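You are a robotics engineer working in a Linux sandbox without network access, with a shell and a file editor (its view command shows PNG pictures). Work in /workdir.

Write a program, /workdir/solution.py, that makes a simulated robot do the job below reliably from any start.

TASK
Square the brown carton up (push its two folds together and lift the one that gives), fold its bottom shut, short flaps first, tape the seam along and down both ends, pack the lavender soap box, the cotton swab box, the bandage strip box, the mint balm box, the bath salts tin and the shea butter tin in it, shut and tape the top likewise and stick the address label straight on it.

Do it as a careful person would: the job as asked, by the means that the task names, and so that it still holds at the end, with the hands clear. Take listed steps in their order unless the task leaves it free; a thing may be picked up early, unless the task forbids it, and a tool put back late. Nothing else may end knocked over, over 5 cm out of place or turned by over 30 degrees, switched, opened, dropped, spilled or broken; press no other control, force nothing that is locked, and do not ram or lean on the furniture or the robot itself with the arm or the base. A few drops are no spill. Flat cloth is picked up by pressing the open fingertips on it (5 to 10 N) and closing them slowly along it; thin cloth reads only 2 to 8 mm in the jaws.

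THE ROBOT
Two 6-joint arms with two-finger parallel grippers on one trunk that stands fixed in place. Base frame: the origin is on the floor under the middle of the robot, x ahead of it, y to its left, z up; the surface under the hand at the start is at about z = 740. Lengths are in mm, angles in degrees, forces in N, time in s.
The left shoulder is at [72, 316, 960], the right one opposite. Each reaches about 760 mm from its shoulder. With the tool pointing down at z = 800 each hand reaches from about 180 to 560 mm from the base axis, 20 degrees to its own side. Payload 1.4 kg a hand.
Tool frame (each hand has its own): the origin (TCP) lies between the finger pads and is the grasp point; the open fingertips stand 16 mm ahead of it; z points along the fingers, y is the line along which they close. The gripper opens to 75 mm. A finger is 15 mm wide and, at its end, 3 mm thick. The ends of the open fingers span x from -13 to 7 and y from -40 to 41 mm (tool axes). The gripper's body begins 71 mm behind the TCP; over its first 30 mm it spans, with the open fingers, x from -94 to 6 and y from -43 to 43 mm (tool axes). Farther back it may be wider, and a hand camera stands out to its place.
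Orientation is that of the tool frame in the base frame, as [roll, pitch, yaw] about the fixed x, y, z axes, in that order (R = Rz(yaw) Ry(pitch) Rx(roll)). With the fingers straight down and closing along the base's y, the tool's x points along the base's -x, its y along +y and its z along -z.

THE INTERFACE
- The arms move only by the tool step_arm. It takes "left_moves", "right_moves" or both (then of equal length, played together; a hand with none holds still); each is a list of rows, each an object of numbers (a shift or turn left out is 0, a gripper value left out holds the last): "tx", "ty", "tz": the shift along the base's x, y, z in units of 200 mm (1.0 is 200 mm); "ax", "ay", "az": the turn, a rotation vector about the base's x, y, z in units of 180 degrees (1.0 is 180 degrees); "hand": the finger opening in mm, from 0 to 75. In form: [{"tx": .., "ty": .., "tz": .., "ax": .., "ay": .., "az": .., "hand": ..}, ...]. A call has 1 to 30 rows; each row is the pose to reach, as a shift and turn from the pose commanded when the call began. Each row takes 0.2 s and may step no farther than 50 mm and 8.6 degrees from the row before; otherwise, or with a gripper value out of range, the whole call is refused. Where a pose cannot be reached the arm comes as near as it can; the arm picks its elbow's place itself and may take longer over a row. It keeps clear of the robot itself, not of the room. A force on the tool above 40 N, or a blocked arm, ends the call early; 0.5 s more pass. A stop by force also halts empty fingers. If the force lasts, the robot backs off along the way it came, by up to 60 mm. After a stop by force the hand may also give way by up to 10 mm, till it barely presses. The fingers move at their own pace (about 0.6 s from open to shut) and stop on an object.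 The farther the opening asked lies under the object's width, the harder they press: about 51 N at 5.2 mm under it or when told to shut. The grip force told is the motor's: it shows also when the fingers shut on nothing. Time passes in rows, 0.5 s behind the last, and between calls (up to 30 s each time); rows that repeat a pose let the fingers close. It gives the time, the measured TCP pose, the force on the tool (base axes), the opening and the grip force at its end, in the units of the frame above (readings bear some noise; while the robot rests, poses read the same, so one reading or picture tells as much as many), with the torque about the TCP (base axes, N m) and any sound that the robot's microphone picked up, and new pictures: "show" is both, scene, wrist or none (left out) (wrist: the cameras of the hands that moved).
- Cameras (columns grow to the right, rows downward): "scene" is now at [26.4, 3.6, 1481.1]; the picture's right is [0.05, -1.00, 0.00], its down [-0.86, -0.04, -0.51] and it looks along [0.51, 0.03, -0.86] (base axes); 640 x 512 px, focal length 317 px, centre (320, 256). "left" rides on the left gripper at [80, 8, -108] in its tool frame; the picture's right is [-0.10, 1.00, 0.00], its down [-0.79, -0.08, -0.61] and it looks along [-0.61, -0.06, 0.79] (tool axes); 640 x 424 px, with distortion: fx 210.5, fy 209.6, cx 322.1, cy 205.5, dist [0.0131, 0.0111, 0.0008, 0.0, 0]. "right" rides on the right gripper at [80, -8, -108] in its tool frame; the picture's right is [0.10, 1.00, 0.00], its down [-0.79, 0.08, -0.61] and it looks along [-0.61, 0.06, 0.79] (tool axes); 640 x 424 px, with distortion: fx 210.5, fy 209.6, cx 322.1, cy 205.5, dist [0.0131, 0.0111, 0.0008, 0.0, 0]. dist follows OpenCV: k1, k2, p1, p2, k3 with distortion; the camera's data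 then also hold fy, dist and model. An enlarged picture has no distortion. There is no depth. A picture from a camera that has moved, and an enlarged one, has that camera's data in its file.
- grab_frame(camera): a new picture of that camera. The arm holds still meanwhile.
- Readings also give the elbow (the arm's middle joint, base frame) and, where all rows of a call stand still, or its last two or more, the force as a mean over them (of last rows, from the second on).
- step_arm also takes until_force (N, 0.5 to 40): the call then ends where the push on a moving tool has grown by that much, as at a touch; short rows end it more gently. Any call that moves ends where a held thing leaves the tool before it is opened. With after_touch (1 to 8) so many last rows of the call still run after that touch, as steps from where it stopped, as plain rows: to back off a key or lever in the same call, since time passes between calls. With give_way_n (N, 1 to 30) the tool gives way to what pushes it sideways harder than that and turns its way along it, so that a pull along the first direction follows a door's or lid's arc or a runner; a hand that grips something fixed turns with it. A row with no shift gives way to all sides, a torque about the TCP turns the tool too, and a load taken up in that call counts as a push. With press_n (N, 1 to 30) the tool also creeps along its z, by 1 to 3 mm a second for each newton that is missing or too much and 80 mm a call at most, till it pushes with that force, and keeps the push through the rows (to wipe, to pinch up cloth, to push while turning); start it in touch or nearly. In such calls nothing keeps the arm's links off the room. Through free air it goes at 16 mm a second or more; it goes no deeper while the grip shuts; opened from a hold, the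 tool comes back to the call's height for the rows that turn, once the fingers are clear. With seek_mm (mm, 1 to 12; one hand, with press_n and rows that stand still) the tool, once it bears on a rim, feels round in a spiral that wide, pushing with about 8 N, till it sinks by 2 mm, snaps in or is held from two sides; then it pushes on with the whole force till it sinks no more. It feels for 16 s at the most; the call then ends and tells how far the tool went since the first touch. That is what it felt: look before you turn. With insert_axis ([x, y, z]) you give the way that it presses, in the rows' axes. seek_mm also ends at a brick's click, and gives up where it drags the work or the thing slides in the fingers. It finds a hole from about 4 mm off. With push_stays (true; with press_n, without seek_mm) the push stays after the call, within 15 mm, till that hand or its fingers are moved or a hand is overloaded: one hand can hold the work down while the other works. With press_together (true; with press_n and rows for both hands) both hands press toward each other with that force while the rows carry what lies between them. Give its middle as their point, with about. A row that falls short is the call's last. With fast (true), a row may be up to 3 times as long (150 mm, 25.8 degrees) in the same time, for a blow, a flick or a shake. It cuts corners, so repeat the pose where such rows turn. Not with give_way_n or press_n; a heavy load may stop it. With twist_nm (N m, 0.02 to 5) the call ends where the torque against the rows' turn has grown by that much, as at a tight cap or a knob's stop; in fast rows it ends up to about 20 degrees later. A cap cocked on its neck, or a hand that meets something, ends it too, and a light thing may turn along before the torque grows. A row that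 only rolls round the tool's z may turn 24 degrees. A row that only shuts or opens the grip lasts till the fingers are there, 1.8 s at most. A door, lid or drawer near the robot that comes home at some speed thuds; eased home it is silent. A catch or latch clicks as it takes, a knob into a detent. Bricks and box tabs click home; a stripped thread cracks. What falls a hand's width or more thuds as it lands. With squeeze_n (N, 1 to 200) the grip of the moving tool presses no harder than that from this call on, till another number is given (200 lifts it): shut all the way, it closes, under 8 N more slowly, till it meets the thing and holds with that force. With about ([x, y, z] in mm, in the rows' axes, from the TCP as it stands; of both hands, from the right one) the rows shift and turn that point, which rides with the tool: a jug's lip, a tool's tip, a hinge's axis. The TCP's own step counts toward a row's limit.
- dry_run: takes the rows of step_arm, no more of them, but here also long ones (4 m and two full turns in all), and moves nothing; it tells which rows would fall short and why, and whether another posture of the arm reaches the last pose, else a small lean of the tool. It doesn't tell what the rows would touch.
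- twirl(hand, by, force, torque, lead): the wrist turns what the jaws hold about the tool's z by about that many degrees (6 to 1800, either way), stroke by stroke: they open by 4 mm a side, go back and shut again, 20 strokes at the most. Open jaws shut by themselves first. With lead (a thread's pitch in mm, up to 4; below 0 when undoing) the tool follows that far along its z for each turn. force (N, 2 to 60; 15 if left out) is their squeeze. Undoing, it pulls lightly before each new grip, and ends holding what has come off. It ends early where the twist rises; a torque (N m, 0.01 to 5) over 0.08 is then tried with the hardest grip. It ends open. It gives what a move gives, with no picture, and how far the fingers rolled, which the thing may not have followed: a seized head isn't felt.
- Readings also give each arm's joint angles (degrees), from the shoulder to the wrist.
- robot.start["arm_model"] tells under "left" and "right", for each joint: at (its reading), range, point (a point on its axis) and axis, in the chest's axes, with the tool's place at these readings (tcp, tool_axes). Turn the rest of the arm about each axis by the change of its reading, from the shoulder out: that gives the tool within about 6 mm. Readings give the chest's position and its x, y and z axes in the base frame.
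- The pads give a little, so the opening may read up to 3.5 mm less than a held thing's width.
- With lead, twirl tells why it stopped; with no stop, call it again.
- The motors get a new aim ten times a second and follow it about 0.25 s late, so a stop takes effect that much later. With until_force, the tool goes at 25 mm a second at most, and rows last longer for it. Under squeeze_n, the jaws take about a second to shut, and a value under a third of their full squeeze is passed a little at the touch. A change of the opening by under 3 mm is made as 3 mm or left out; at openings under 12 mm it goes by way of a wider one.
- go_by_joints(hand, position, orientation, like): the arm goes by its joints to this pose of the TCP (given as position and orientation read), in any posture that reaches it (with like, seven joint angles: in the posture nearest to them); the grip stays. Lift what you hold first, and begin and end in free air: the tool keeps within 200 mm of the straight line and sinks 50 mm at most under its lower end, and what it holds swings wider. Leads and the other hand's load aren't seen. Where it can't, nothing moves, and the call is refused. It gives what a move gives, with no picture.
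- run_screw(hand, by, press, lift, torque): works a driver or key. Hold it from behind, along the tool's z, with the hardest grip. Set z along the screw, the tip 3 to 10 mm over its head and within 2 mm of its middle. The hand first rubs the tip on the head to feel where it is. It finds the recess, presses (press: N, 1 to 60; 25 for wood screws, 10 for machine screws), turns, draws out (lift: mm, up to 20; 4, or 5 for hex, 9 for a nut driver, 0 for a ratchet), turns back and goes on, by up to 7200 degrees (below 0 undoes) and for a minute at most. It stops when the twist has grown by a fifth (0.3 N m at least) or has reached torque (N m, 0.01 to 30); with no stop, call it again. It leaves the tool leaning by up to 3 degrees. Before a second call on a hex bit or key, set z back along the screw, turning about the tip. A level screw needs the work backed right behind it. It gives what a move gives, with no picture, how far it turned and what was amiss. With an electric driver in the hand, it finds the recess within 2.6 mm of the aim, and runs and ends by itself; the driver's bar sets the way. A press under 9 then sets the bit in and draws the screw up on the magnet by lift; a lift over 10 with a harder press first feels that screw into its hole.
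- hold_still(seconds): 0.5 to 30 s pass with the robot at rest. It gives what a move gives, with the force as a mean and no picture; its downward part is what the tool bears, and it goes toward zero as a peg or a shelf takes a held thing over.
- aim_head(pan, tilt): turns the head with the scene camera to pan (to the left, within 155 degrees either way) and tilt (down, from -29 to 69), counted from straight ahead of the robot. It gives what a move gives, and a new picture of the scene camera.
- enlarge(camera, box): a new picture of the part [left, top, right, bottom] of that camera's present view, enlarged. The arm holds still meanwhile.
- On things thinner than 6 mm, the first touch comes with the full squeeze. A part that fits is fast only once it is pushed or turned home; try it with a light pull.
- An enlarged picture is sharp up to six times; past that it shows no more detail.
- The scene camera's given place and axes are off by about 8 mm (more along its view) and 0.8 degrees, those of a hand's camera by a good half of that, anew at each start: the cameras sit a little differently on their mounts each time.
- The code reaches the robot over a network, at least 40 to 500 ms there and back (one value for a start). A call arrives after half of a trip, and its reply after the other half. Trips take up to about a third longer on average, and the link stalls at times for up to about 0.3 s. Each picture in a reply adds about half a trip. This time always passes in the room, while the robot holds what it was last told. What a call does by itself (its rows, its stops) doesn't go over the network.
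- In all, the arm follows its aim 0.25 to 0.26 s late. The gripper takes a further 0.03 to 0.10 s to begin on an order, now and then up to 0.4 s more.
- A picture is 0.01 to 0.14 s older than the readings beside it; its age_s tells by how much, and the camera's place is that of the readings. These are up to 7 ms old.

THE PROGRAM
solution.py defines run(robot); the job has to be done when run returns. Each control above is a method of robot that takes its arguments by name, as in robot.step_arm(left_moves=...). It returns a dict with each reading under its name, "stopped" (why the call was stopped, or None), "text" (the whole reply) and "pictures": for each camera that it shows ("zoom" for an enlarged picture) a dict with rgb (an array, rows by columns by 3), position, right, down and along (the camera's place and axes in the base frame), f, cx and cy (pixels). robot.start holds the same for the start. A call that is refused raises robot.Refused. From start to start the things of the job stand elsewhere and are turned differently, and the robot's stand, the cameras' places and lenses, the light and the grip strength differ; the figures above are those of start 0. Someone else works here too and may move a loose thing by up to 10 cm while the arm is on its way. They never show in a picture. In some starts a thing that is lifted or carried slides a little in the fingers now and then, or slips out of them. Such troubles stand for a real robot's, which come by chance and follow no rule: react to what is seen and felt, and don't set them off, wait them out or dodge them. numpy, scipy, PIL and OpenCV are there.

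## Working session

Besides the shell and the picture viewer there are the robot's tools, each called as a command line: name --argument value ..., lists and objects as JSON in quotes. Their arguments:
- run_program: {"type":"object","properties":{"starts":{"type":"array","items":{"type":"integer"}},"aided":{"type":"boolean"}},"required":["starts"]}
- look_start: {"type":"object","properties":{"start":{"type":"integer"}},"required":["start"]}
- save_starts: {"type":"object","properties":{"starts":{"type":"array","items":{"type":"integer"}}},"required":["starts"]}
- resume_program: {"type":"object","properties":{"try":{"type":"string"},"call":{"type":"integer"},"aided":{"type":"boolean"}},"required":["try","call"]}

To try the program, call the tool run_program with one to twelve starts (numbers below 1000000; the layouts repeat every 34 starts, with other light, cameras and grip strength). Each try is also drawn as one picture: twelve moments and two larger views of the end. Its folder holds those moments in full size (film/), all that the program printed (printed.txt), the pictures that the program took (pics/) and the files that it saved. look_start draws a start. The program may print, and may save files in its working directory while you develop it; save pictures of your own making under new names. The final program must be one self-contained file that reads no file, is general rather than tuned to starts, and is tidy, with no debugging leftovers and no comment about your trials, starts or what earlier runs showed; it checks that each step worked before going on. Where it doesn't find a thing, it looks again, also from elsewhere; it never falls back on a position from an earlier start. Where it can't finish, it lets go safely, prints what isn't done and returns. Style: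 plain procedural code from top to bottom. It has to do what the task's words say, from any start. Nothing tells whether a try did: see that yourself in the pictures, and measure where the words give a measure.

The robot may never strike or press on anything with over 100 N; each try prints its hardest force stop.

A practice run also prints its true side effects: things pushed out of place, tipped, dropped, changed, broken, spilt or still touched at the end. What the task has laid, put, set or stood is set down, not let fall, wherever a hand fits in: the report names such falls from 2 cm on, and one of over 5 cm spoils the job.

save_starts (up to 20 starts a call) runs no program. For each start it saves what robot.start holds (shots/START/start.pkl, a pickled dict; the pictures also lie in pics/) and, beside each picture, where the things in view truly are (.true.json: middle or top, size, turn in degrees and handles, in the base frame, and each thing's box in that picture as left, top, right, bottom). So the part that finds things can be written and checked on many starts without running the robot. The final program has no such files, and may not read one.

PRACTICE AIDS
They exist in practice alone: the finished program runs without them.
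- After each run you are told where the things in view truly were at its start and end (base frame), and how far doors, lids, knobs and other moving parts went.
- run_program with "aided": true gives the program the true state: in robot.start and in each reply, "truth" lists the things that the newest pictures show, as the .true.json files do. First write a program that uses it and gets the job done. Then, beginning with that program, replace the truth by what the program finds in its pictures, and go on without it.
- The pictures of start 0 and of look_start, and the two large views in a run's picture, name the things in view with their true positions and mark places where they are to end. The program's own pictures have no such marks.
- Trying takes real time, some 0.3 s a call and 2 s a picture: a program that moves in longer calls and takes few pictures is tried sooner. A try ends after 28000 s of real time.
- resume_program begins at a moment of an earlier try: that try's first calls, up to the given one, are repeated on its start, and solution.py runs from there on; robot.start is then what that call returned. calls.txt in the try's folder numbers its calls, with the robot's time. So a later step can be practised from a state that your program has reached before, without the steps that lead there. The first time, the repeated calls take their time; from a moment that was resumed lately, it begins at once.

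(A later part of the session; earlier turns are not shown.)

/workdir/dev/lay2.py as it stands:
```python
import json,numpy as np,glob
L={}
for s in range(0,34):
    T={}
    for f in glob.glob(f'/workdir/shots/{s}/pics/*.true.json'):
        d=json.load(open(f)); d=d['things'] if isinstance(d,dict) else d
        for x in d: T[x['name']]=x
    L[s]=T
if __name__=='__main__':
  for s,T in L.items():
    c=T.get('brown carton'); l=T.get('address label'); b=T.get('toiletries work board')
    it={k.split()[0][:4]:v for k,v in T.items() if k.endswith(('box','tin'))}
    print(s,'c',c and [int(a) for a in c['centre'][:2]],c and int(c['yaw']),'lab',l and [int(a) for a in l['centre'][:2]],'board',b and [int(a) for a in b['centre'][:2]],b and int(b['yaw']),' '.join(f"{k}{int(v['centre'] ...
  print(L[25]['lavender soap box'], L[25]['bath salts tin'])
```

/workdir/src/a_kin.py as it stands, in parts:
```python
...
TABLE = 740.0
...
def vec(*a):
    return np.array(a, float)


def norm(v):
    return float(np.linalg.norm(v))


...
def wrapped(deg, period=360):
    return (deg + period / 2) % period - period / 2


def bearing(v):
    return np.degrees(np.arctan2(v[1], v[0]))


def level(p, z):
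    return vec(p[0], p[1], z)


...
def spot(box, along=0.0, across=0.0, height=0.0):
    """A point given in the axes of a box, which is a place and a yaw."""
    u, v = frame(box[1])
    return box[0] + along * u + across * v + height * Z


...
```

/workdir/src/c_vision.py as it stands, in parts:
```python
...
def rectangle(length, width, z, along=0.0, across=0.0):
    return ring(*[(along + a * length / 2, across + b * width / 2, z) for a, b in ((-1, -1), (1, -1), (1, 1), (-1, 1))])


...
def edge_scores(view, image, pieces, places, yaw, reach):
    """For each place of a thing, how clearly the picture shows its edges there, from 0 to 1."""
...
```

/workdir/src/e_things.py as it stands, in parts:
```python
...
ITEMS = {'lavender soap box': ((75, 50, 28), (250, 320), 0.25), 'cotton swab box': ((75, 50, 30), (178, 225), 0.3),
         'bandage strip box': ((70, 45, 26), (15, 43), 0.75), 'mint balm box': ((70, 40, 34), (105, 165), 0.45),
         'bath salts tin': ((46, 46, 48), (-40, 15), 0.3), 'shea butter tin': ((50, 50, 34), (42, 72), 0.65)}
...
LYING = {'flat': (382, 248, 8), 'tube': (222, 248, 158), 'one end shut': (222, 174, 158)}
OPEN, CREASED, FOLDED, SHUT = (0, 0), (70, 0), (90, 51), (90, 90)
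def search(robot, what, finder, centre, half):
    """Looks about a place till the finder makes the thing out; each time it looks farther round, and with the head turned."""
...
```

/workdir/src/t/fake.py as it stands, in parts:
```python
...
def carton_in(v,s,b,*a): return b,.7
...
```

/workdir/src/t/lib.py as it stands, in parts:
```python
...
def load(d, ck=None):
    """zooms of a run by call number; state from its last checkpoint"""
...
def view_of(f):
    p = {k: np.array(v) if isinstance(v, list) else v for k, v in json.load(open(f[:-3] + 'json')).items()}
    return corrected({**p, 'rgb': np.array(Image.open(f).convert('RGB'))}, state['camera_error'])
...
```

```bash
cd /workdir; cat > src/t/v2.py <<'E'
#!/usr/bin/env python3
"""v2.py cols width RUN:call ..."""
import sys, glob, os
from PIL import Image, ImageDraw
cols, w = int(sys.argv[1]), int(sys.argv[2]); want = sys.argv[3:]
h = int(w * .8); W = Image.new('RGB', (cols * w, -(-len(want) // cols) * h))
for i, a in enumerate(want):
    r, c = a.split(':'); c = int(c)
    d = (glob.glob(f'/workdir/runs/{r}') or glob.glob(f'/workdir/runs/{r}*'))[0]
    calls = [int(l.split()[0]) for l in open(d + '/calls.txt') if 'enlarge' in l]
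    fs = sorted(glob.glob(d + '/pics/*_zoom.png'), key=lambda f: int(os.path.basename(f).split('_')[0]))
    z = dict(zip(calls[::-1], fs[::-1]))
    m = Image.open(z[c]).convert('RGB').resize((w, h), Image.LANCZOS); dr = ImageDraw.Draw(m); dr.rectangle([0, 0, 110, 12], fill='black'); dr.text((2, 0), a, fill='yellow')
    W.paste(m, (i % cols * w, i // cols * h))
W.save('/workdir/pics/m.png')
E
chmod +x src/t/v2.py; src/t/v2.py 3 600 079_start13:223 079_start13:229 079_start13:488 079_start19:235 079_start19:241 079_start19:492 079_start4:272 079_start4:278 079_start4:543
```

```text
(no output)
```

View /workdir/pics/m.png

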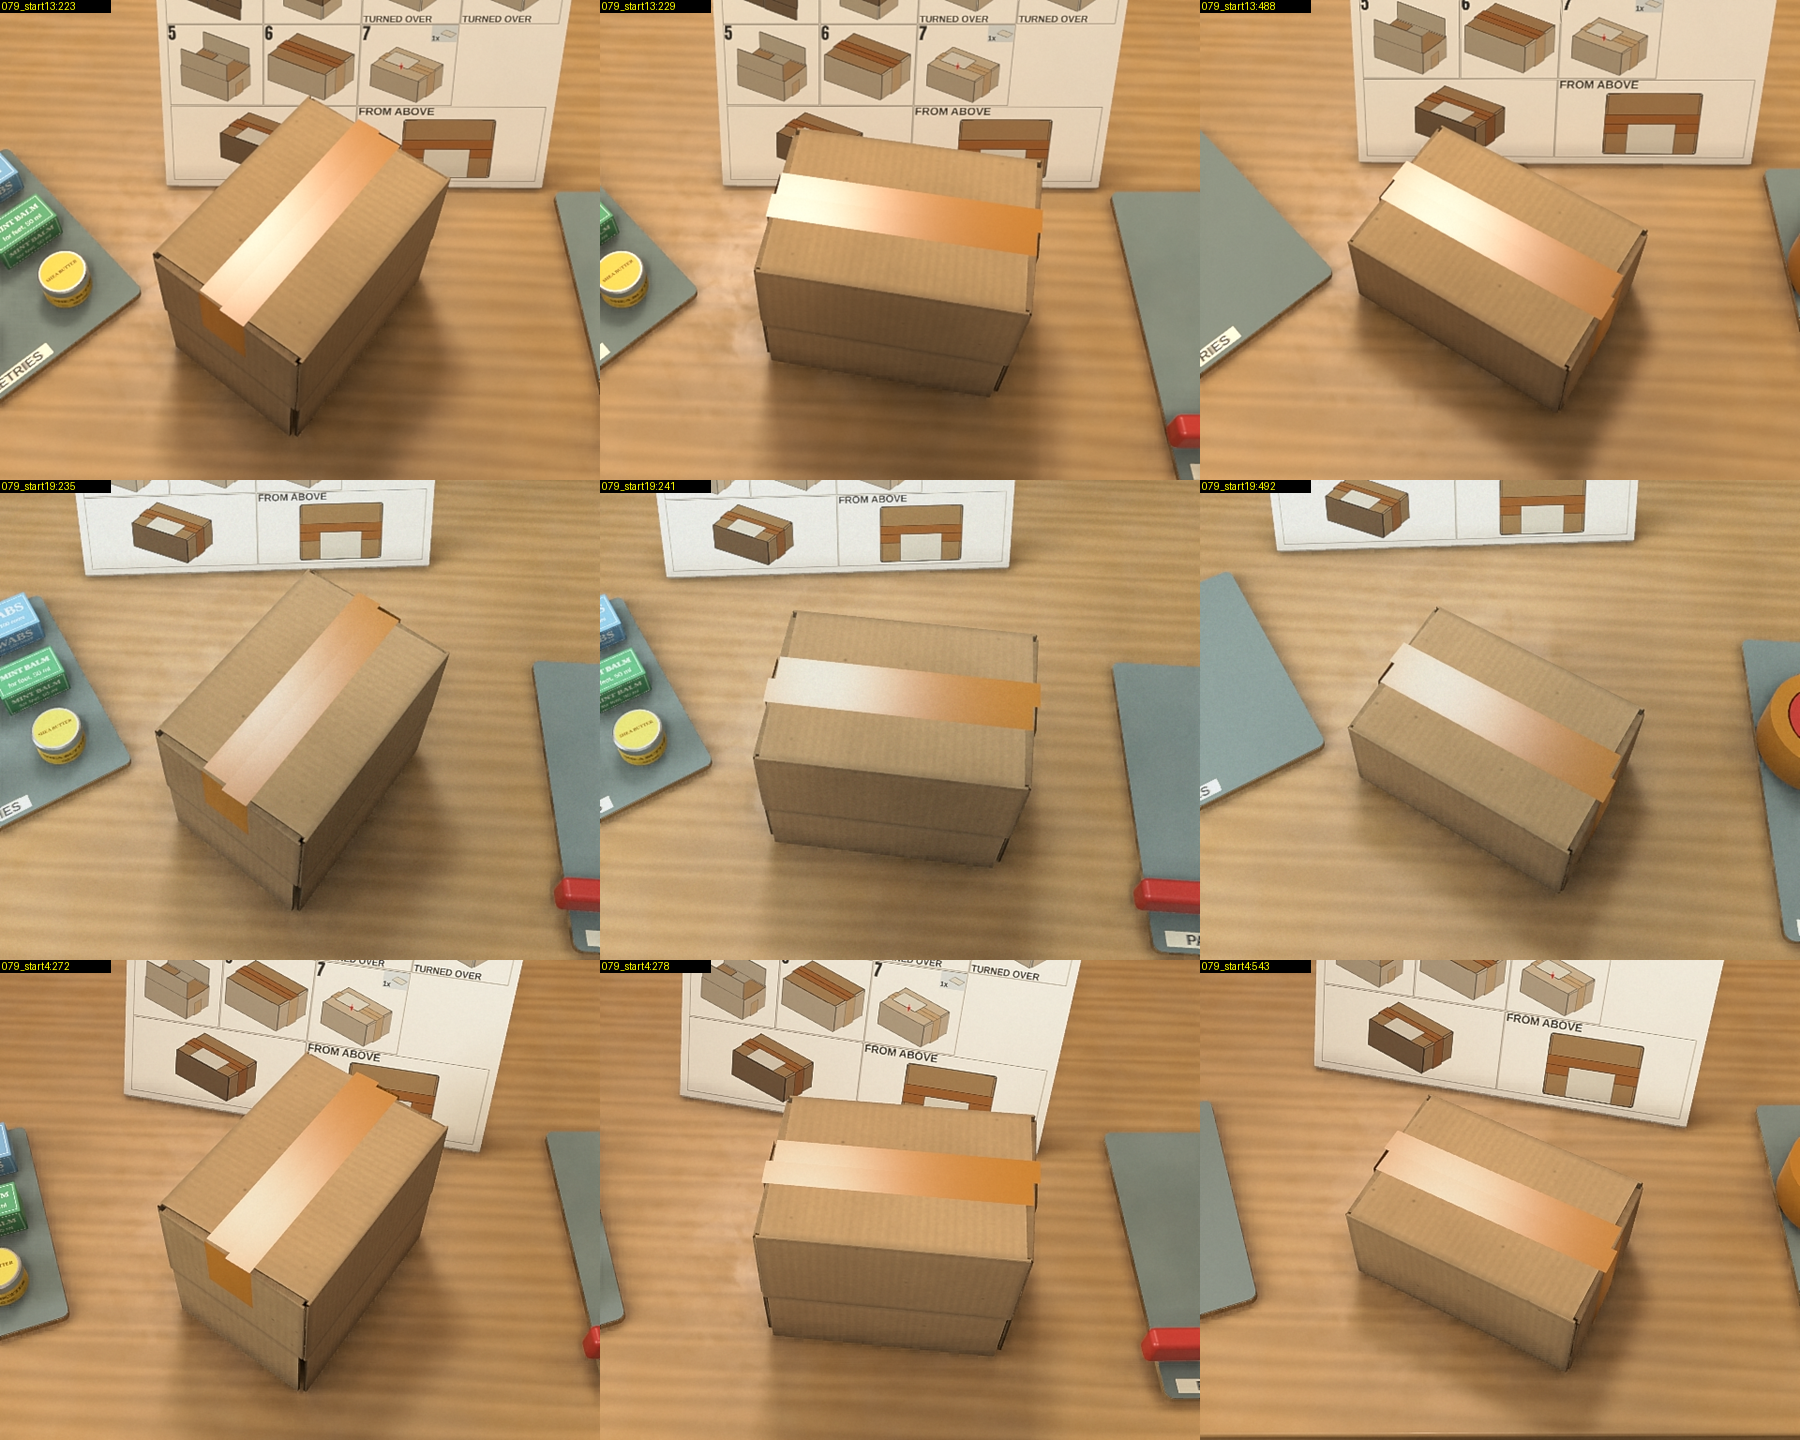

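```bash
cd /workdir; grep -n -B2 -A2 'out of reach' runs/079*/log.txt | cut -c1-210 | head -50; ls shots | head -50 | tr '\n' ' '; cat src/t/fake.py; cat src/t/fake_extra.py
```

```text
runs/079_start1/log.txt-70-#180    roller [13.4 -6 0 2.5 -2] [-11.9 13.3 3.6] [-11.5 -10.2 -12.8]
runs/079_start1/log.txt-71-#181    roller [-11.9 0.6 0 2 8] [-41.3 -25.2 -27.6] [-11.5 7.5 -12.8]
runs/079_start1/log.txt:72:#182   !! right hand out of reach, approached as far as the arm can 
runs/079_start1/log.txt-73-#182    roller [-47.3 -27.6 0 2 9] [-57.8 -21.4 -43] [-11.5 15 -12.8]
runs/079_start1/log.txt-74-#183 top c[420 -85 864] y-38.0 t90 lbf=90 lw=88 fbf=90 bbf=90 ltf=1 rbf=90
runs/079_start1/log.txt:75:#184   !! right hand out of reach, approached as far as the arm can 
runs/079_start1/log.txt-76-#184    roller [-53.6 -43 0 2 9] [-58.1 -21.4 -44.1] [-8.4 15 -12.8]
runs/079_start1/log.txt:77:#185   !! right hand out of reach, approached as far as the arm can 
runs/079_start1/log.txt-78-#185    roller [-97.6 -43 5 2 9] [-58.1 -21.4 -44.1] [-15 15 -12.8]
runs/079_start1/log.txt-79-#190 aside  | l p[475 58 918] e[24 -32 42] a[-11 -9 -4] F[1 -0 23] g0 | r p[454 -19 1054] e[0 1 3] a[1 -0 0] F[-0 -1 0] g21
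--
runs/079_start1/log.txt-87-#199    roller [-137.4 -162.7 54 -7 1] [-78.8 -16.8 -150.5] [15 15 -15]
runs/079_start1/log.txt-88-#200 last wall c[448 -54 864] y-55.0 t90 lbf=90 lw=88 bbf=90 fbf=53 ltf=1 btf=2
runs/079_start1/log.txt:89:#201   !! right hand out of reach, approached as far as the arm can 
runs/079_start1/log.txt-90-#201    roller [-137.4 -208.7 52 -7 2] [-79.4 -13.1 -163.3] [15 15 -15]
runs/079_start1/log.txt-91-#202    roller [-137.4 -208.7 44 -5 0] [-81.5 -4.1 -193.9] [15 15 -15]
0 1 10 11 12 13 14 15 16 17 18 19 2 20 21 22 23 24 25 26 27 28 29 3 30 31 32 33 4 5 6 7 8 9 """fake.py LAYOUTS [first-last stage] : kinematic dry run with reach and collision report"""
import sys, glob, inspect, collections
src=''.join(open(f).read() for f in sorted(glob.glob('/workdir/src/[a-x]_*.py')))+open('/workdir/src/z_run.py').read()
src=''.join(l for l in src.splitlines(True) if not l.rstrip().endswith('# dbg')).replace('range(-6, 35, 5)','(12,)').replace('wall - 3, above','wall - 14, above')
exec(src)
import json
exec(open('/workdir/dev/lay2.py').read().split("if __name__")[0]); TRUTH=L
W={}; REP={}
_braced=braced; _eased=eased
def where():
    f=inspect.currentframe().f_back; names=[]
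    while f:
        if f.f_code.co_name not in ('play','move','move_both','lead','eased','braced','pushing','note','grip','<genexpr>','<lambda>','<module>','check','go','roll','bear_down','gun_hold','over_gun','command'): 
            return f"{W['stage']}:{f.f_code.co_name}:{src.splitlines()[f.f_lineno-1].strip()[12:72]}"
        f=f.f_back
def note(kind,val):
    k=(where(),kind); REP.setdefault(k,{}); REP[k][W['n']]=min(REP[k].get(W['n'],1e9),val)
def braced(hand,target,loads):
    c=_braced(hand,target,loads); return _eased(hand,target)
def eased(hand,target,spare=1.5):
    e=_eased(hand,target,spare)
    if spare>1.2:
        d=norm(rotvec(e[1]@target[1].T))
        if d>4: note('eased '+hand[0],-d)
    return e
def seg(a,b,r,n): return [(*(a+(b-a)*t),r) for t in np.linspace(0,1,n)]
def spheres(hand,q):
    sh,el,w1,w2,p,R=chain(hand,q); T=lambda *a:p+R@vec(*a)
    S=seg(sh,el,45,6)+seg(el,w1,44,8)+seg(w1,w2,38,3)+seg(w2,T(-43,0,-100),32,3)
    S+=[(*T(x,y,-82),24) for x in (-75,-45,-15) for y in (-22,22)]+[(*T(80,0,-108),17),(*T(0,0,8),9),(*T(-12,0,-18),17),(*T(-25,0,-45),26)]
    ax=np.cross(unit(w2-w1),np.cross(Z,unit(level(w2-sh,0))))
    return np.array(S),np.array(seg(el,w1,40,6)+seg(w1,w2,34,2)+seg(w2,w2+62*ax,30,3))
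def boxd(P,r,place,yaw,size,top):
    b=np.abs((P-level(place,0))@rot(Z,yaw))-vec(size[0]/2,size[1]/2,top)
    return (np.linalg.norm(np.maximum(b,0),axis=1)+np.minimum(b.max(1),0)-r).min()
def check():
    S={h:spheres(h,state['aim'][h]) for h in SIDE}
    a,b=S['left'][0],S['right'][0]
    d=(np.linalg.norm(a[:,None,:3]-b[None,:,:3],axis=2)-a[:,3:]-b[None,:,3]).min()
    if d<8: note('arms',d)
    lab,ly=state['label']
    for h in SIDE:
        P=hand_points(aim(h),W['gap'][h]); r=np.r_[np.zeros(len(P)),S[h][1][:,3]]; P=np.vstack([P,S[h][1][:,:3]])
        fn=where().split(':')[1]
        obs={'feeder':(spot(state['label'],26),ly,(118,120),824),'label':(lab,ly,(114,76),825)}
        d=np.where((P[:,2]-r<1005)&(P[:,1]>lab[1]+180)&(P[:,1]<lab[1]+720),(lab[0]+138+0.5*(P[:,2]-740)-P[:,0])*.89-r,99).min()
        if d<6: note(h[0]+' card',d)
        if 'label' in W['stage']: del obs['label']
        if not(h=='right' and W['stage'].split()[1] in('fetching','taping','returning')):
            g=state['gun']; obs.update(handle=(spot(g,2),g[1],(125,22),795),roll=(spot(g,129,27),g[1]+45,(96,96),803),head=(spot(g,205,-10),g[1],(90,70),803))
        if 'packing' not in W['stage']:
            for n,bx in W['items'].items(): obs['item']=min([obs.get('item'),(bx[0],bx[1],ITEMS[n][0],BOARD+ITEMS[n][0][2])],key=lambda o:1e9 if o is None else boxd(P,r,*o))
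        for n,o in obs.items():
            d=boxd(P,r,*o)
            if d<6: note(h[0]+' '+n,d)
        d=(P[:,2]-r).min()-TABLE
        if d<4 and fn not in('open_tube',): note(h[0]+' table',d)
def play(robot,rows,grips=None,**o):
    for h,g in (grips or {}).items(): W['gap'][h]=g if g else (22 if 'take_gun' in where() else W.get('w',0) if 'pack_item' in where() else 0)
    for i in range(len(next(iter(rows.values())))):
        for h in rows:
            q,m=solve_arm(h,rows[h][i]); state['aim'][h]=q
            if m<0: note('reach '+h[0],m)
        if i%2: check()
        W['t']+=.2
    W['t']+=.8
def motor_angles(h): return state['aim'][h]
def gap(h): return W['gap'][h]
def wait(r,s): W['t']+=s
look=look_wide=lambda *a:None
def find_carton(r,*a): return state['carton']
def carton_in(v,s,b,*a): return b,.7
def find_gun(r,p,y): return p,y
handle_shows=lambda *a:True
def find_item(r,name,near,half): return W['items'][name] if half>200 else (level(near,0),W['items'][name][1])
def item_in(v,name,c,*a): W['w']=ITEMS[name][0][1]; W['order'].append(name[:4]); return c,0
_draw=draw_near
def draw_near(r,name,places):
    ok=_draw(r,name,places)
    if ok: W['order'].append('DRAW-'+name[:4])
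    return ok
exec(open('/workdir/src/t/fake_extra.py').read())
lo,hi=map(int,(sys.argv[2] if len(sys.argv)>2 else '2-99').split('-'))
for n in (range(34) if sys.argv[1]=='all' else map(int,sys.argv[1].split(','))):
    T=TRUTH[n]; l=T['address label']; lab=vec(*l['centre']),l['yaw']+90
    state.clear(); state.update(errors={h:USUAL[6:19] for h in SIDE},heard='snap',label=lab,gun=(level(spot(lab,-120,109),GUN_LEVEL),lab[1]))
    state['aim']={h:solve_arm(h,PARK[h])[0] for h in SIDE}
    c=T.get('brown carton'); state['carton']=(level(spot((vec(*c['centre']),c['yaw']),77),TABLE),c['yaw']) if c else (level(lab[0]+vec(-60,400,0),TABLE),-90)
    W.update(n=n,gap={'left':0,'right':0},t=0,order=[],items={k:(level(T[k]['centre'],0),T[k]['yaw']) for k in ITEMS})
    for i,(name,step) in enumerate(JOB):
        W['stage']=f'{i:02d} {name}'
        if name=='packing' and i==lo: state['carton']=packing_place()
        if i==lo and 7<i<20: state['gun home']=state['gun']; state['gun']=turning_place()
        if i==lo and 6<i<11: state['carton']=taping_place()
        if i==lo and i>12: state["carton"]=packing_place() if i==13 else taping_place() if i==13 else taping_place() if i==13 else taping_place(); W['items']={}
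        if lo<=i<=hi:
            try: step(None)
            except Trouble as e: print(n,name,'TROUBLE',e)
        if name=='packing':
            W['items']={}
            if lo<=i<=hi and W['order']!=[k[:4] for k in ITEMS]: print(n,*W['order'])
print('t',W['t'])
for (w,kind),r in sorted(REP.items()):
    worst=sorted(r,key=r.get)
    print(f"{w[:2]}{w[w.index(':'):]:74.74} {kind:9} n={len(r):2}",' '.join(f'{k}:{r[k]:.0f}' for k in worst[:5]))
def find_label(r,*a): return state['label']
white_share=lambda v,p:1 if p.shape[1]>30 else 0
def label_on_top(r,g,l): return g
```

```bash
cd /workdir; grep -n 'packing\|drawn\|in:\|saw [lcbms]' runs/079_start26/log.txt | cut -c1-170 | tail -50;  grep -n 'packing\|drawn\|saw [cms]' runs/079_start21/log.txt | cut -c1-170 | tail -30
```

```text
142:#281 == stage 12 packing t=605
143:#282   saw lavender soap box [745.3 419.9] 34.4 score 0.78 0.81 err [-0.7 -1.1] 0.4
144:#283   saw cotton swab box [654.8 359.4] 33.9 score 0.77 0.77 err [-0.2 0.4] -0.1
145:#284   saw bandage strip box [698.4 491] 34.4 score 0.78 0.36 err [-0.6 0] 0.4
146:#285   saw mint balm box [607.8 430.3] 34.3 score 0.74 0.69 err [0.8 0.3] 0.3
147:#286   saw bath salts tin [652.5 556.5] 0.0 score 0.68 0.56 err [-1.5 -1.5] -34.0
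148:#287   saw shea butter tin [561.3 494.8] 0.0 score 0.68 0.47 err [-1.7 -1.2] -34.0
149:#287 packing cotton swab box 35 33.90
150:#289   saw cotton swab box [654.9 359.5] 33.9 score 0.67 0.51 err [-0.1 0.5] -0.1
155:#300   in: cott[72 43 14]3/0
156:#300 packing mint balm box 35 34.34
157:#302   saw mint balm box [607.9 430.3] 33.8 score 0.66 0.64 err [0.9 0.3] -0.2
162:#312   in: cott[72 43 14]3/0 mint[-70 43 16]3/0
163:#312 packing bandage strip box 50 34.36
164:#314   saw bandage strip box [699.7 491.4] 34.4 score 0.71 0.54 err [0.7 0.4] 0.4
169:#325   in: cott[72 43 14]3/0 band[73 -21 12]1/0 mint[-70 43 16]3/0
170:#325 packing shea butter tin -7 140.00
171:#327   saw shea butter tin [618.4 479.4] 0.0 score 0.64 0.50 err [-2.6 -0.6] -34.0
173:#331   saw shea butter tin [649.3 470.2] 0.0 score 0.67 0.47 err [-0.7 -0.8] -36.0
174:#334 drawn  | l p[636 355 767] e[2 -1 0] a[-0 0 -0] F[4 -0 -1] g0
175:#337   saw lavender soap box [743.2 419] 33.8 score 0.68 0.86 err [0.2 0] -0.2
176:#340 drawn  | l p[636 356 767] e[2 -1 1] a[-0 0 -0] F[6 -0 -2] g0
177:#343   saw lavender soap box [740.1 416.7] 35.0 score 0.66 0.86 err [0.1 -0.3] 0.0
178:#346 drawn  | l p[635 355 768] e[1 -2 -1] a[-0 0 -0] F[4 -0 -1] g0
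179:#349   saw lavender soap box [714 381.6] 121.5 score 0.46 0.59 err [19 -3.4] -80.5
180:#350   saw lavender soap box [722.3 400] 31.2 score 0.49 0.79 err [27.3 15] 9.2
181:#352   saw lavender soap box [723.2 398.3] 29.4 score 0.52 0.78 err [28.2 13.3] 7.4
182:#355   saw lavender soap box [731.9 406.9] 31.8 score 0.51 0.83 err [36.9 21.9] 9.8
124:#251 == stage 12 packing t=602
126:#253   saw cotton swab box [507.7 369.7] 55.6 score 0.78 0.74 err [2.7 -1.3] 0.6
128:#255   saw mint balm box [454.3 390] 59.3 score 0.74 0.72 err [2.3 -1] 0.3
130:#257   saw shea butter tin [384.6 429.2] 0.0 score 0.63 0.69 err [1.6 -2.8] -59.0
131:#257 packing lavender soap box 35 58.98
138:#270 packing bandage strip box 35 59.36
145:#282 packing bath salts tin 0 -0.00
152:#294 packing shea butter tin 0 -0.00
153:#296   saw shea butter tin [385.1 429.5] 0.0 score 0.56 0.74 err [2.1 -2.5] -59.0
159:#309 drawn  | l p[569 434 794] e[-5 -5 3] a[-1 1 0] F[-6 -3 5] g0
160:#312   saw cotton swab box [583.4 437.1] 55.6 score 0.67 0.80 err [3.4 -0.9] -0.4
161:#312 packing cotton swab box 35 55.59
162:#314   saw cotton swab box [583.2 436.9] 55.7 score 0.62 0.86 err [3.2 -1.1] -0.3
168:#325 packing mint balm box 28 59.34
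169:#327   saw mint balm box [454.3 389.4] 58.8 score 0.53 0.80 err [2.3 -1.6] -0.2
```

```bash
cd /workdir; cat > src/t/r1.py <<'E'
exec(open('/workdir/src/t/lib.py').read())
exec(open('/workdir/dev/lay2.py').read().split("if __name__")[0])
for n in range(34):
    T=L[n]; s=''
    for k in ITEMS:
        d=vec(*T[k]['centre'])[:2]-vec(60,300); s+=f" {norm(d):4.0f}"+(f"/{wrapped(T[k]['yaw']-bearing(d),180):3.0f}" if k.endswith('box') else '')
    print(n,s,T['address label']['centre'][:2])
E
python3 src/t/r1.py
```

```text
0   445/ -2  335/ -2  454/-12  348/-16  478  378 [480.0, -398.0]
1   672/ 86  674/-85  587/ 85  590/-84  508  509 [530.0, -398.0]
2   504/-74  543/-63  423/-71  470/-58  348  403 [430.0, -448.0]
3   322/ 89  342/ 71  407/ 89  422/ 74  487  500 [464.0, -433.0]
4   539/-85  561/-74  454/-84  480/-71  375  405 [530.0, -498.0]
5   375/-27  282/-38  421/-38  340/-49  474  405 [466.0, -440.0]
6   378/-30  288/-41  426/-40  349/-51  482  415 [430.0, -448.0]
7   538/ 72  515/ 84  457/ 69  431/ 83  384  351 [530.0, -448.0]
8   419/-25  521/-20  391/-14  498/-11  379  489 [480.0, -398.0]
9   501/ 66  556/ 55  579/ 69  628/ 60  654  697 [568.0, -371.0]
10   383/-44  469/-35  330/-33  427/-25  294  400 [469.0, -420.0]
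11   403/-72  383/-88  484/-75  468/-88  561  548 [561.0, -426.0]
12   421/-71  398/-86  502/-74  483/-87  579  562 [480.0, -348.0]
13   442/-61  505/-50  369/-54  442/-43  308  393 [430.0, -498.0]
14   478/ -7  369/ -9  497/-17  393/-22  525  429 [565.0, -434.0]
15   373/ -1  483/ -1  381/ 12  489/  9  406  509 [418.0, -492.0]
16   447/ 88  464/ 74  532/ 88  546/ 77  612  624 [512.0, -378.0]
17   310/ 80  346/ 62  395/ 82  423/ 67  473  497 [464.0, -390.0]
18   479/-88  494/-76  394/-88  413/-73  314  338 [465.0, -442.0]
19   479/-71  526/-59  400/-67  455/-54  328  394 [411.0, -474.0]
20   432/-22  535/-17  407/-10  517/ -8  401  511 [515.0, -350.0]
21   539/ 44  466/ 53  484/ 37  401/ 46  441  348 [515.0, -330.0]
22   339/-87  350/ 75  424/-87  432/ 78  504  512 [414.0, -377.0]
23   520/ 74  501/ 86  438/ 71  417/ 85  363  337 [480.0, -348.0]
24   422/ -5  532/ -4  422/  6  532/  5  438  544 [462.0, -427.0]
25   306/ -6  416/ -5  309/ 10  417/  7  332  435 [430.0, -498.0]
26   697/ 24  598/ 28  667/ 17  562/ 21  648  540 [566.0, -317.0]
27   522/-10  414/-13  544/-19  442/-24  576  481 [520.0, -426.0]
28   505/ 17  401/ 21  488/  7  379/  9  485  375 [593.0, -451.0]
29   396/ 82  425/ 67  480/ 83  505/ 71  559  581 [580.0, -398.0]
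30   378/ 73  423/ 59  460/ 76  498/ 64  538  570 [480.0, -498.0]
31   408/-77  399/ 87  492/-79  484/ 88  571  564 [565.0, -426.0]
32   404/ -3  295/ -4  417/-15  312/-20  444  348 [464.0, -380.0]
33   473/-54  418/-66  544/-59  497/-70  614  573 [530.0, -498.0]
```

```bash
cd /workdir; cat > src/t/s1.py <<'E'
exec(open('/workdir/src/t/lib.py').read())
import re, collections
out=collections.defaultdict(list)
def best(view,shape,box,mm,deg):
    return max((carton_in(view, shape, box, mm, deg, shear) for shear in ((0,) if shape in LYING else (0, 8))), key=lambda f:f[1])[1]
for s in (13,19,22,21,4,26,1,9):
    z,log=load(f'079_start{s}'); stage=0; seen=set()
    for l in open(f'/workdir/runs/079_start{s}/log.txt'):
        m=re.match(r'#\d+ == stage (\d+)',l)
        if m: stage=int(m[1])
        m=re.match(r'#(\d+)   saw (\(.*\)|flat|tube|one end shut) \[(\S+) (\S+)\] (\S+) score',l)
        if not m or (stage,m[2]) in seen or stage in (12,13): continue
        seen.add((stage,m[2]))
        shape=eval(m[2]) if m[2][0]=='(' else m[2]
        view=view_of(z[int(m[1])]); box=(vec(float(m[3]),float(m[4]),TABLE),float(m[5]))
        if shape in LYING: rivals={'flat':['tube'],'tube':['flat',(172,OPEN)],'one end shut':[(172,SHUT),(98,OPEN)]}[shape]; r=(70,20)
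        else:
            h,f=shape; r=(8,3)
            rivals={OPEN:[(h,CREASED),'tube' if h==172 else 'one end shut'],CREASED:[(h,OPEN),(h,FOLDED)],FOLDED:[(h,CREASED),(h,SHUT)],SHUT:[(h,FOLDED)]+['one end shut']*(h==172)}[f]
        own=best(view,shape,box,8,3)
        for rv in rivals:
            out[(stage,str(shape),str(rv))].append((own,best(view,rv,box,*((70,20) if rv in LYING or shape in LYING else (8,3)))))
for k,v in sorted(out.items()): print(k,' '.join(f'{100*a:.0f}/{100*b:.0f}' for a,b in v))
E
time python3 src/t/s1.py; for s in 1 4 9 13 19 21 22 26; do grep -m4 -h "^#[0-9]* \(down\|squeezed\|9\|68\)  |" runs/079_start$s/log.txt | cut -c1-140; done
```

```text
(2, 'flat', 'tube') 47/38 50/38 50/36 50/33 51/30 50/34 46/43 51/36
(2, 'tube', '(172, (0, 0))') 67/40 67/44 69/34 65/35 73/45 30/29 70/38 66/34
(2, 'tube', 'flat') 67/36 67/37 69/37 65/37 73/32 30/54 70/32 66/36
(3, '(172, (0, 0))', '(172, (70, 0))') 65/58 65/57 70/60 70/63 71/64 74/67 71/62 68/60
(3, '(172, (0, 0))', 'tube') 65/35 65/33 70/43 70/49 71/32 74/48 71/38 68/36
(4, '(172, (70, 0))', '(172, (0, 0))') 60/51 62/53 66/59 61/56 64/56 63/56 62/54 59/52
(4, '(172, (70, 0))', '(172, (90, 51))') 60/40 62/36 66/41 61/38 64/38 63/41 62/39 59/37
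(5, '(172, (90, 51))', '(172, (70, 0))') 57/40 52/34 59/39 55/38 60/38 61/43 60/38 56/36
(5, '(172, (90, 51))', '(172, (90, 90))') 57/54 52/49 59/54 55/51 60/55 61/59 60/56 56/50
(6, '(172, (90, 51))', '(172, (70, 0))') 59/35 56/32 60/36 57/35 58/36 57/33 62/39 57/38
(6, '(172, (90, 51))', '(172, (90, 90))') 59/53 56/50 60/53 57/52 58/52 57/53 62/56 57/53
(10, '(172, (90, 90))', '(172, (90, 51))') 58/44 55/44 58/43 57/43 55/43 57/45 56/60
(10, '(172, (90, 90))', 'one end shut') 58/44 55/42 58/46 57/43 55/44 57/44 56/36
(10, 'one end shut', '(172, (90, 90))') 63/47 59/45 66/48 62/47 65/46 63/48 66/51
(10, 'one end shut', '(98, (0, 0))') 63/46 59/43 66/46 62/45 65/46 63/42 66/46
(11, '(98, (0, 0))', '(98, (70, 0))') 70/65 65/60 65/57 59/55 70/65 60/55 31/28
(11, '(98, (0, 0))', 'one end shut') 70/57 65/53 65/47 59/45 70/50 60/46 31/32
(14, '(98, (70, 0))', '(98, (0, 0))') 63/54 53/46 59/54 54/51 54/50
(14, '(98, (70, 0))', '(98, (90, 51))') 63/42 53/38 59/38 54/39 54/38
(15, '(98, (90, 51))', '(98, (70, 0))') 53/37 49/29 49/34 49/32 50/33
(15, '(98, (90, 51))', '(98, (90, 90))') 53/50 49/45 49/48 49/48 50/46
(16, '(98, (90, 51))', '(98, (70, 0))') 57/34 49/30 53/35 51/34 50/32
(16, '(98, (90, 51))', '(98, (90, 90))') 57/52 49/46 53/48 51/52 50/50
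(20, '(98, (90, 90))', '(98, (90, 51))') 59/43 52/38 55/41 56/41 53/39
#68 down  | l p[490 223 753] e[-1 -4 7] a[-2 0 0] F[3 0 8] g0 | r p[489 -187 759] e[-0 -1 1] a[-0 -0 0] F[0 -0 1] g0
#70 squeezed  | l p[488 212 755] e[3 57 -22] a[16 -3 -2] F[-2 26 6] g0 | r p[488 -149 762] e[-3 -68 -18] a[-18 -0 2] F[-3 -26 2] g0
#71 9  | l p[489 212 755] e[4 57 -22] a[16 -3 -2] F[-2 27 6] g0 | r p[487 -148 781] e[-3 -68 -20] a[-18 -0 2] F[-2 -25 0] g0
#73 68  | l p[490 219 754] e[-0 10 1] a[2 -0 -1] F[4 6 6] g0 | r p[488 -74 892] e[-2 -13 4] a[-3 0 0] F[-5 -9 9] g0
#118 down  | l p[481 128 754] e[-0 -6 8] a[-2 0 0] F[3 0 10] g0 | r p[504 -281 759] e[-1 -1 1] a[-0 0 0] F[2 -0 -0] g0
#120 squeezed  | l p[481 118 757] e[-4 55 -23] a[15 -0 0] F[5 24 8] g0 | r p[501 -242 761] e[7 -68 -15] a[-18 -3 3] F[-6 -25 1] g0
#121 9  | l p[481 118 757] e[-4 55 -23] a[15 -0 0] F[4 23 7] g0 | r p[500 -241 778] e[6 -69 -20] a[-18 -3 4] F[1 -26 0] g0
#123 68  | l p[481 125 755] e[-2 9 1] a[2 0 -0] F[5 5 9] g0 | r p[495 -163 883] e[-2 -8 -5] a[-2 0 0] F[2 -3 -1] g0
#118 down  | l p[501 249 753] e[-1 -3 7] a[-1 0 1] F[-3 0 8] g0 | r p[476 -161 759] e[-1 -1 1] a[-0 0 0] F[-4 -1 2] g0
#120 squeezed  | l p[498 238 755] e[7 59 -22] a[16 -4 -3] F[6 26 7] g0 | r p[474 -123 762] e[-12 -69 -21] a[-18 2 2] F[2 -24 0] g0
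#121 9  | l p[498 238 755] e[7 59 -22] a[16 -4 -3] F[4 26 5] g0 | r p[475 -122 781] e[-12 -68 -22] a[-18 2 2] F[-1 -24 0] g0
#123 68  | l p[500 245 754] e[0 10 1] a[2 -1 -1] F[-1 6 6] g0 | r p[483 -42 886] e[-1 -7 -2] a[-2 0 0] F[6 0 2] g0
#68 down  | l p[456 119 753] e[-1 -5 7] a[-2 1 0] F[2 1 10] g0 | r p[445 -289 761] e[0 0 3] a[-0 0 0] F[-0 -0 3] g0
#70 squeezed  | l p[454 110 756] e[0 54 -24] a[15 -2 -1] F[6 24 5] g0 | r p[441 -254 761] e[-5 -63 -17] a[-18 -0 4] F[-5 -24 1] g0
#71 9  | l p[454 110 756] e[0 54 -24] a[15 -2 -1] F[6 24 6] g0 | r p[440 -252 780] e[-6 -62 -18] a[-18 -0 4] F[-1 -24 1] g0
#73 68  | l p[455 117 754] e[-1 9 1] a[2 0 -0] F[6 6 5] g0 | r p[443 -182 888] e[-5 -16 1] a[-4 1 0] F[1 -8 10] g0
#82 down  | l p[436 146 753] e[-1 -5 6] a[-2 0 0] F[3 -0 7] g0 | r p[408 -262 760] e[-2 0 2] a[-0 -0 0] F[0 0 1] g0
#84 squeezed  | l p[434 137 756] e[3 53 -23] a[15 -3 -1] F[8 22 3] g0 | r p[410 -229 761] e[-9 -63 -18] a[-18 0 3] F[-5 -25 1] g0
#85 9  | l p[434 137 755] e[3 53 -23] a[15 -3 -1] F[6 23 3] g0 | r p[410 -227 781] e[-10 -63 -19] a[-18 1 3] F[0 -23 0] g0
#87 68  | l p[435 143 754] e[-1 9 0] a[2 0 -1] F[2 5 4] g0 | r p[414 -154 890] e[-5 -15 2] a[-4 1 0] F[2 -9 13] g0
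#68 down  | l p[496 291 753] e[-2 -4 7] a[-1 1 0] F[-2 0 7] g0 | r p[495 -119 759] e[1 -1 2] a[-0 -0 0] F[0 -1 2] g0
#70 squeezed  | l p[495 279 754] e[5 57 -22] a[16 -4 -4] F[-1 25 5] g0 | r p[489 -83 761] e[-7 -74 -21] a[-19 1 1] F[6 -23 2] g0
#71 9  | l p[495 279 754] e[5 57 -22] a[16 -4 -4] F[0 26 5] g0 | r p[489 -81 781] e[-7 -73 -23] a[-19 1 1] F[2 -24 -1] g0
#73 68  | l p[496 286 753] e[0 8 1] a[2 -0 -1] F[-2 3 4] g0 | r p[491 -4 894] e[-3 -10 6] a[-1 1 -0] F[5 -6 12] g0
#68 down  | l p[440 248 753] e[-1 -4 6] a[-1 1 0] F[-2 -0 9] g0 | r p[418 -161 759] e[0 -0 1] a[-0 -0 1] F[-2 -1 2] g0
#70 squeezed  | l p[439 238 755] e[8 54 -23] a[16 -4 -3] F[-2 26 7] g0 | r p[421 -126 761] e[-12 -67 -22] a[-19 1 1] F[3 -24 -1] g0
#71 9  | l p[439 238 755] e[8 54 -23] a[16 -4 -3] F[-1 25 6] g0 | r p[420 -125 781] e[-12 -67 -23] a[-19 1 1] F[-2 -23 0] g0
#73 68  | l p[440 245 754] e[1 10 0] a[2 -1 -1] F[2 5 6] g0 | r p[426 -43 887] e[-0 -7 -2] a[-2 -0 0] F[-4 -4 0] g0
#68 down  | l p[481 305 754] e[-2 -4 8] a[-2 1 0] F[-0 0 9] g0 | r p[496 -104 759] e[-0 -1 1] a[-0 -0 0] F[-5 -2 1] g0
#70 squeezed  | l p[481 295 756] e[2 59 -21] a[16 -3 -4] F[-7 26 7] g0 | r p[493 -67 763] e[-1 -72 -19] a[-19 -1 1] F[-1 -26 2] g0
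#71 9  | l p[481 295 756] e[2 59 -21] a[16 -3 -4] F[-5 26 6] g0 | r p[493 -66 781] e[-1 -73 -22] a[-19 -0 1] F[2 -25 -0] g0
#73 68  | l p[481 305 754] e[-1 13 1] a[3 -0 -2] F[-3 7 8] g0 | r p[486 -45 876] e[-5 -66 -12] a[-16 1 -0] F[7 -22 9] g0
real	2m19.448s
user	2m14.096s
sys	0m9.510s
```

```bash
cd /workdir; for s in 13 19 22 21 4 26 9; do python3 - $s <<'E'
import sys,re
L=open(f'/workdir/runs/079_start{sys.argv[1]}/log.txt').read().split('== stage')
for b in L:
    if b.split()[1:2]==['taping']:
        r=[(re.findall(r'\[([^\]]*)\]',l)) for l in b.splitlines() if 'roller' in l]
        r=[[list(map(float,x.split())) for x in q] for q in r]
        hold=re.search(r'holding  \| l p\[\S+ \S+ (\S+)\]',b)[1]
        rips=''.join('R' if 'rip' in l else '' if '!!' in l else '.' if 'roller' in l else '' for l in b.splitlines())
        print(sys.argv[1],'hold',hold,'wall',r[2][1][0],r[3][1][0],'face',[q[0][1] for q in r if len(q[0])==5 and q[0][3:]==[2,9]][:5],'end',[q[0][0] for q in r if q[0][2]==52],rips)
E
done
cat > src/t/s2.py <<'E'
exec(open('/workdir/src/t/lib.py').read())
import re
for s in (13,19,22,21,4,26,9):
    z,log=load(f'079_start{s}'); stage=0; seen=set()
    for l in open(f'/workdir/runs/079_start{s}/log.txt'):
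        m=re.match(r'#\d+ == stage (\d+)',l)
        if m: stage=int(m[1])
        m=re.match(r'#(\d+)   saw (\(.*90, 90\)\)) \[(\S+) (\S+)\] (\S+) score',l)
        if not m or stage in seen: continue
        seen.add(stage); h=eval(m[2])[0]
        view=view_of(z[int(m[1])]); box=(vec(float(m[3]),float(m[4]),TABLE),float(m[5]))
        o=''
        image=cv2.GaussianBlur(np.log(view['rgb'].astype('f4')+12),(0,0),1.0)
        offs=np.arange(-30,30.1,1)
        for along,dz in ((-122,1),(-88,0),(-44,0),(0,0),(44,0),(88,0)):
            if dz: pieces=np.array([np.linspace((-112,c,TABLE+h-12),(-112,c,TABLE+h-42),6) for c in (-24,24)])
            else: pieces=np.array([np.linspace((along-20,c,TABLE+h+2),(along+20,c,TABLE+h+2),6) for c in (-24,24)])
            sc=edge_scores(view,image,pieces,np.array([level(spot(box,0,a),0) for a in offs]),box[1],2.5)
            o+=f' {offs[sc.argmax()]:3.0f}:{100*sc.max():.0f}/{100*np.median(sc):2.0f}'
        print(s,h,o)
E
python3 src/t/s2.py
```

```text
13 hold 923 wall 121.8 118.3 face [15.0, 14.6, 14.6, 14.6, 10.8] end [-125.8] ....R.....R.R.R.R.R.R..R......R.R.R..
13 hold 850 wall 123.7 121.4 face [10.8, 10.4, 10.4, 10.4, 7.3] end [-120.6] ..R..R....R.R.R.R.R.R.R......R.R.R..
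19 hold 925 wall 123.1 120.4 face [9.3, 9.0, 9.0, 9.0, 6.7] end [-120.7] ....R....R.R.R.R.R.R.R......R.R.R..
19 hold 850 wall 124.7 122.1 face [7.6, 7.3, 7.3, 7.3, 5.8] end [-118.1] ..R..R....R.R.R.R.R.R.R.....R..R..
22 hold 923 wall 122.2 119.2 face [10.3, 9.9, 9.9, 9.9, 6.8] end [-118.9] ....R.....R.R.R.R.R.R.R......R..R...
22 hold 851 wall 124.6 122.4 face [9.5, 9.3, 9.3, 9.3, 6.3] end [-115.0] ..R..R....R.R.R.R.R.R.R.....R..R..
21 hold 924 wall 123.1 119.9 face [9.6, 9.3, 9.3, 9.3, 6.0] end [-121.0] ....R....R.R.R.R.R.R.R......R..R...
21 hold 851 wall 123.3 120.4 face [9.0, 8.8, 8.8, 8.8, 5.7] end [-121.8] ..R..R....R.R.R.R.R.R.R......R..R.R.
4 hold 926 wall 120.7 117.9 face [9.8, 9.3, 9.3, 9.3, 5.9] end [-121.0] ....R....R.R.R.R.R.R.R......R..R...
4 hold 852 wall 123.6 121.0 face [10.5, 10.0, 10.0, 10.0, 6.8] end [-119.6] ..R..R.....R.R.R.R.R.R.R......R.R.R..
26 hold 925 wall 122.9 120.3 face [11.0, 10.5, 10.5, 10.5, 6.6] end [-118.5] ....R....R.R.R.R.R.R.R......R..R...
9 hold 924 wall 122.1 117.7 face [5.1, 4.1, 4.1, 4.1, -29.0] end [-90.4] .......................
13 172    3:72/33   0:84/ 9   0:84/ 8   0:80/10   0:66/10   0:50/16
13 98    1:70/16   0:82/13   0:83/11   0:82/11   0:72/ 9   0:50/13
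19 172    1:74/27   0:75/10   0:78/10   0:73/12   0:53/12   0:50/ 8
19 98    0:67/23   0:69/10   0:76/11   0:75/12   1:62/11   1:45/11
22 172    7:67/39   2:81/13   1:80/13   1:70/11   0:55/10  -1:66/23
22 98    2:75/35   0:78/14   0:79/12   1:73/13   1:53/10   1:56/23
21 172    2:76/14   0:81/ 8   0:78/ 8   0:69/10   0:55/ 9   0:58/ 7
21 98    4:71/21   0:77/ 9   0:78/10   0:72/10   0:51/ 7   0:54/17
4 172    3:78/20   1:81/ 6   1:79/ 5   1:70/ 7   1:52/ 7   0:58/ 9
4 98    5:70/24   1:80/ 8   1:80/ 8   1:75/ 9   1:53/ 7   1:55/25
26 172    3:79/12   1:78/ 7   1:79/ 6   1:76/ 9   1:62/ 8   1:50/ 7
```

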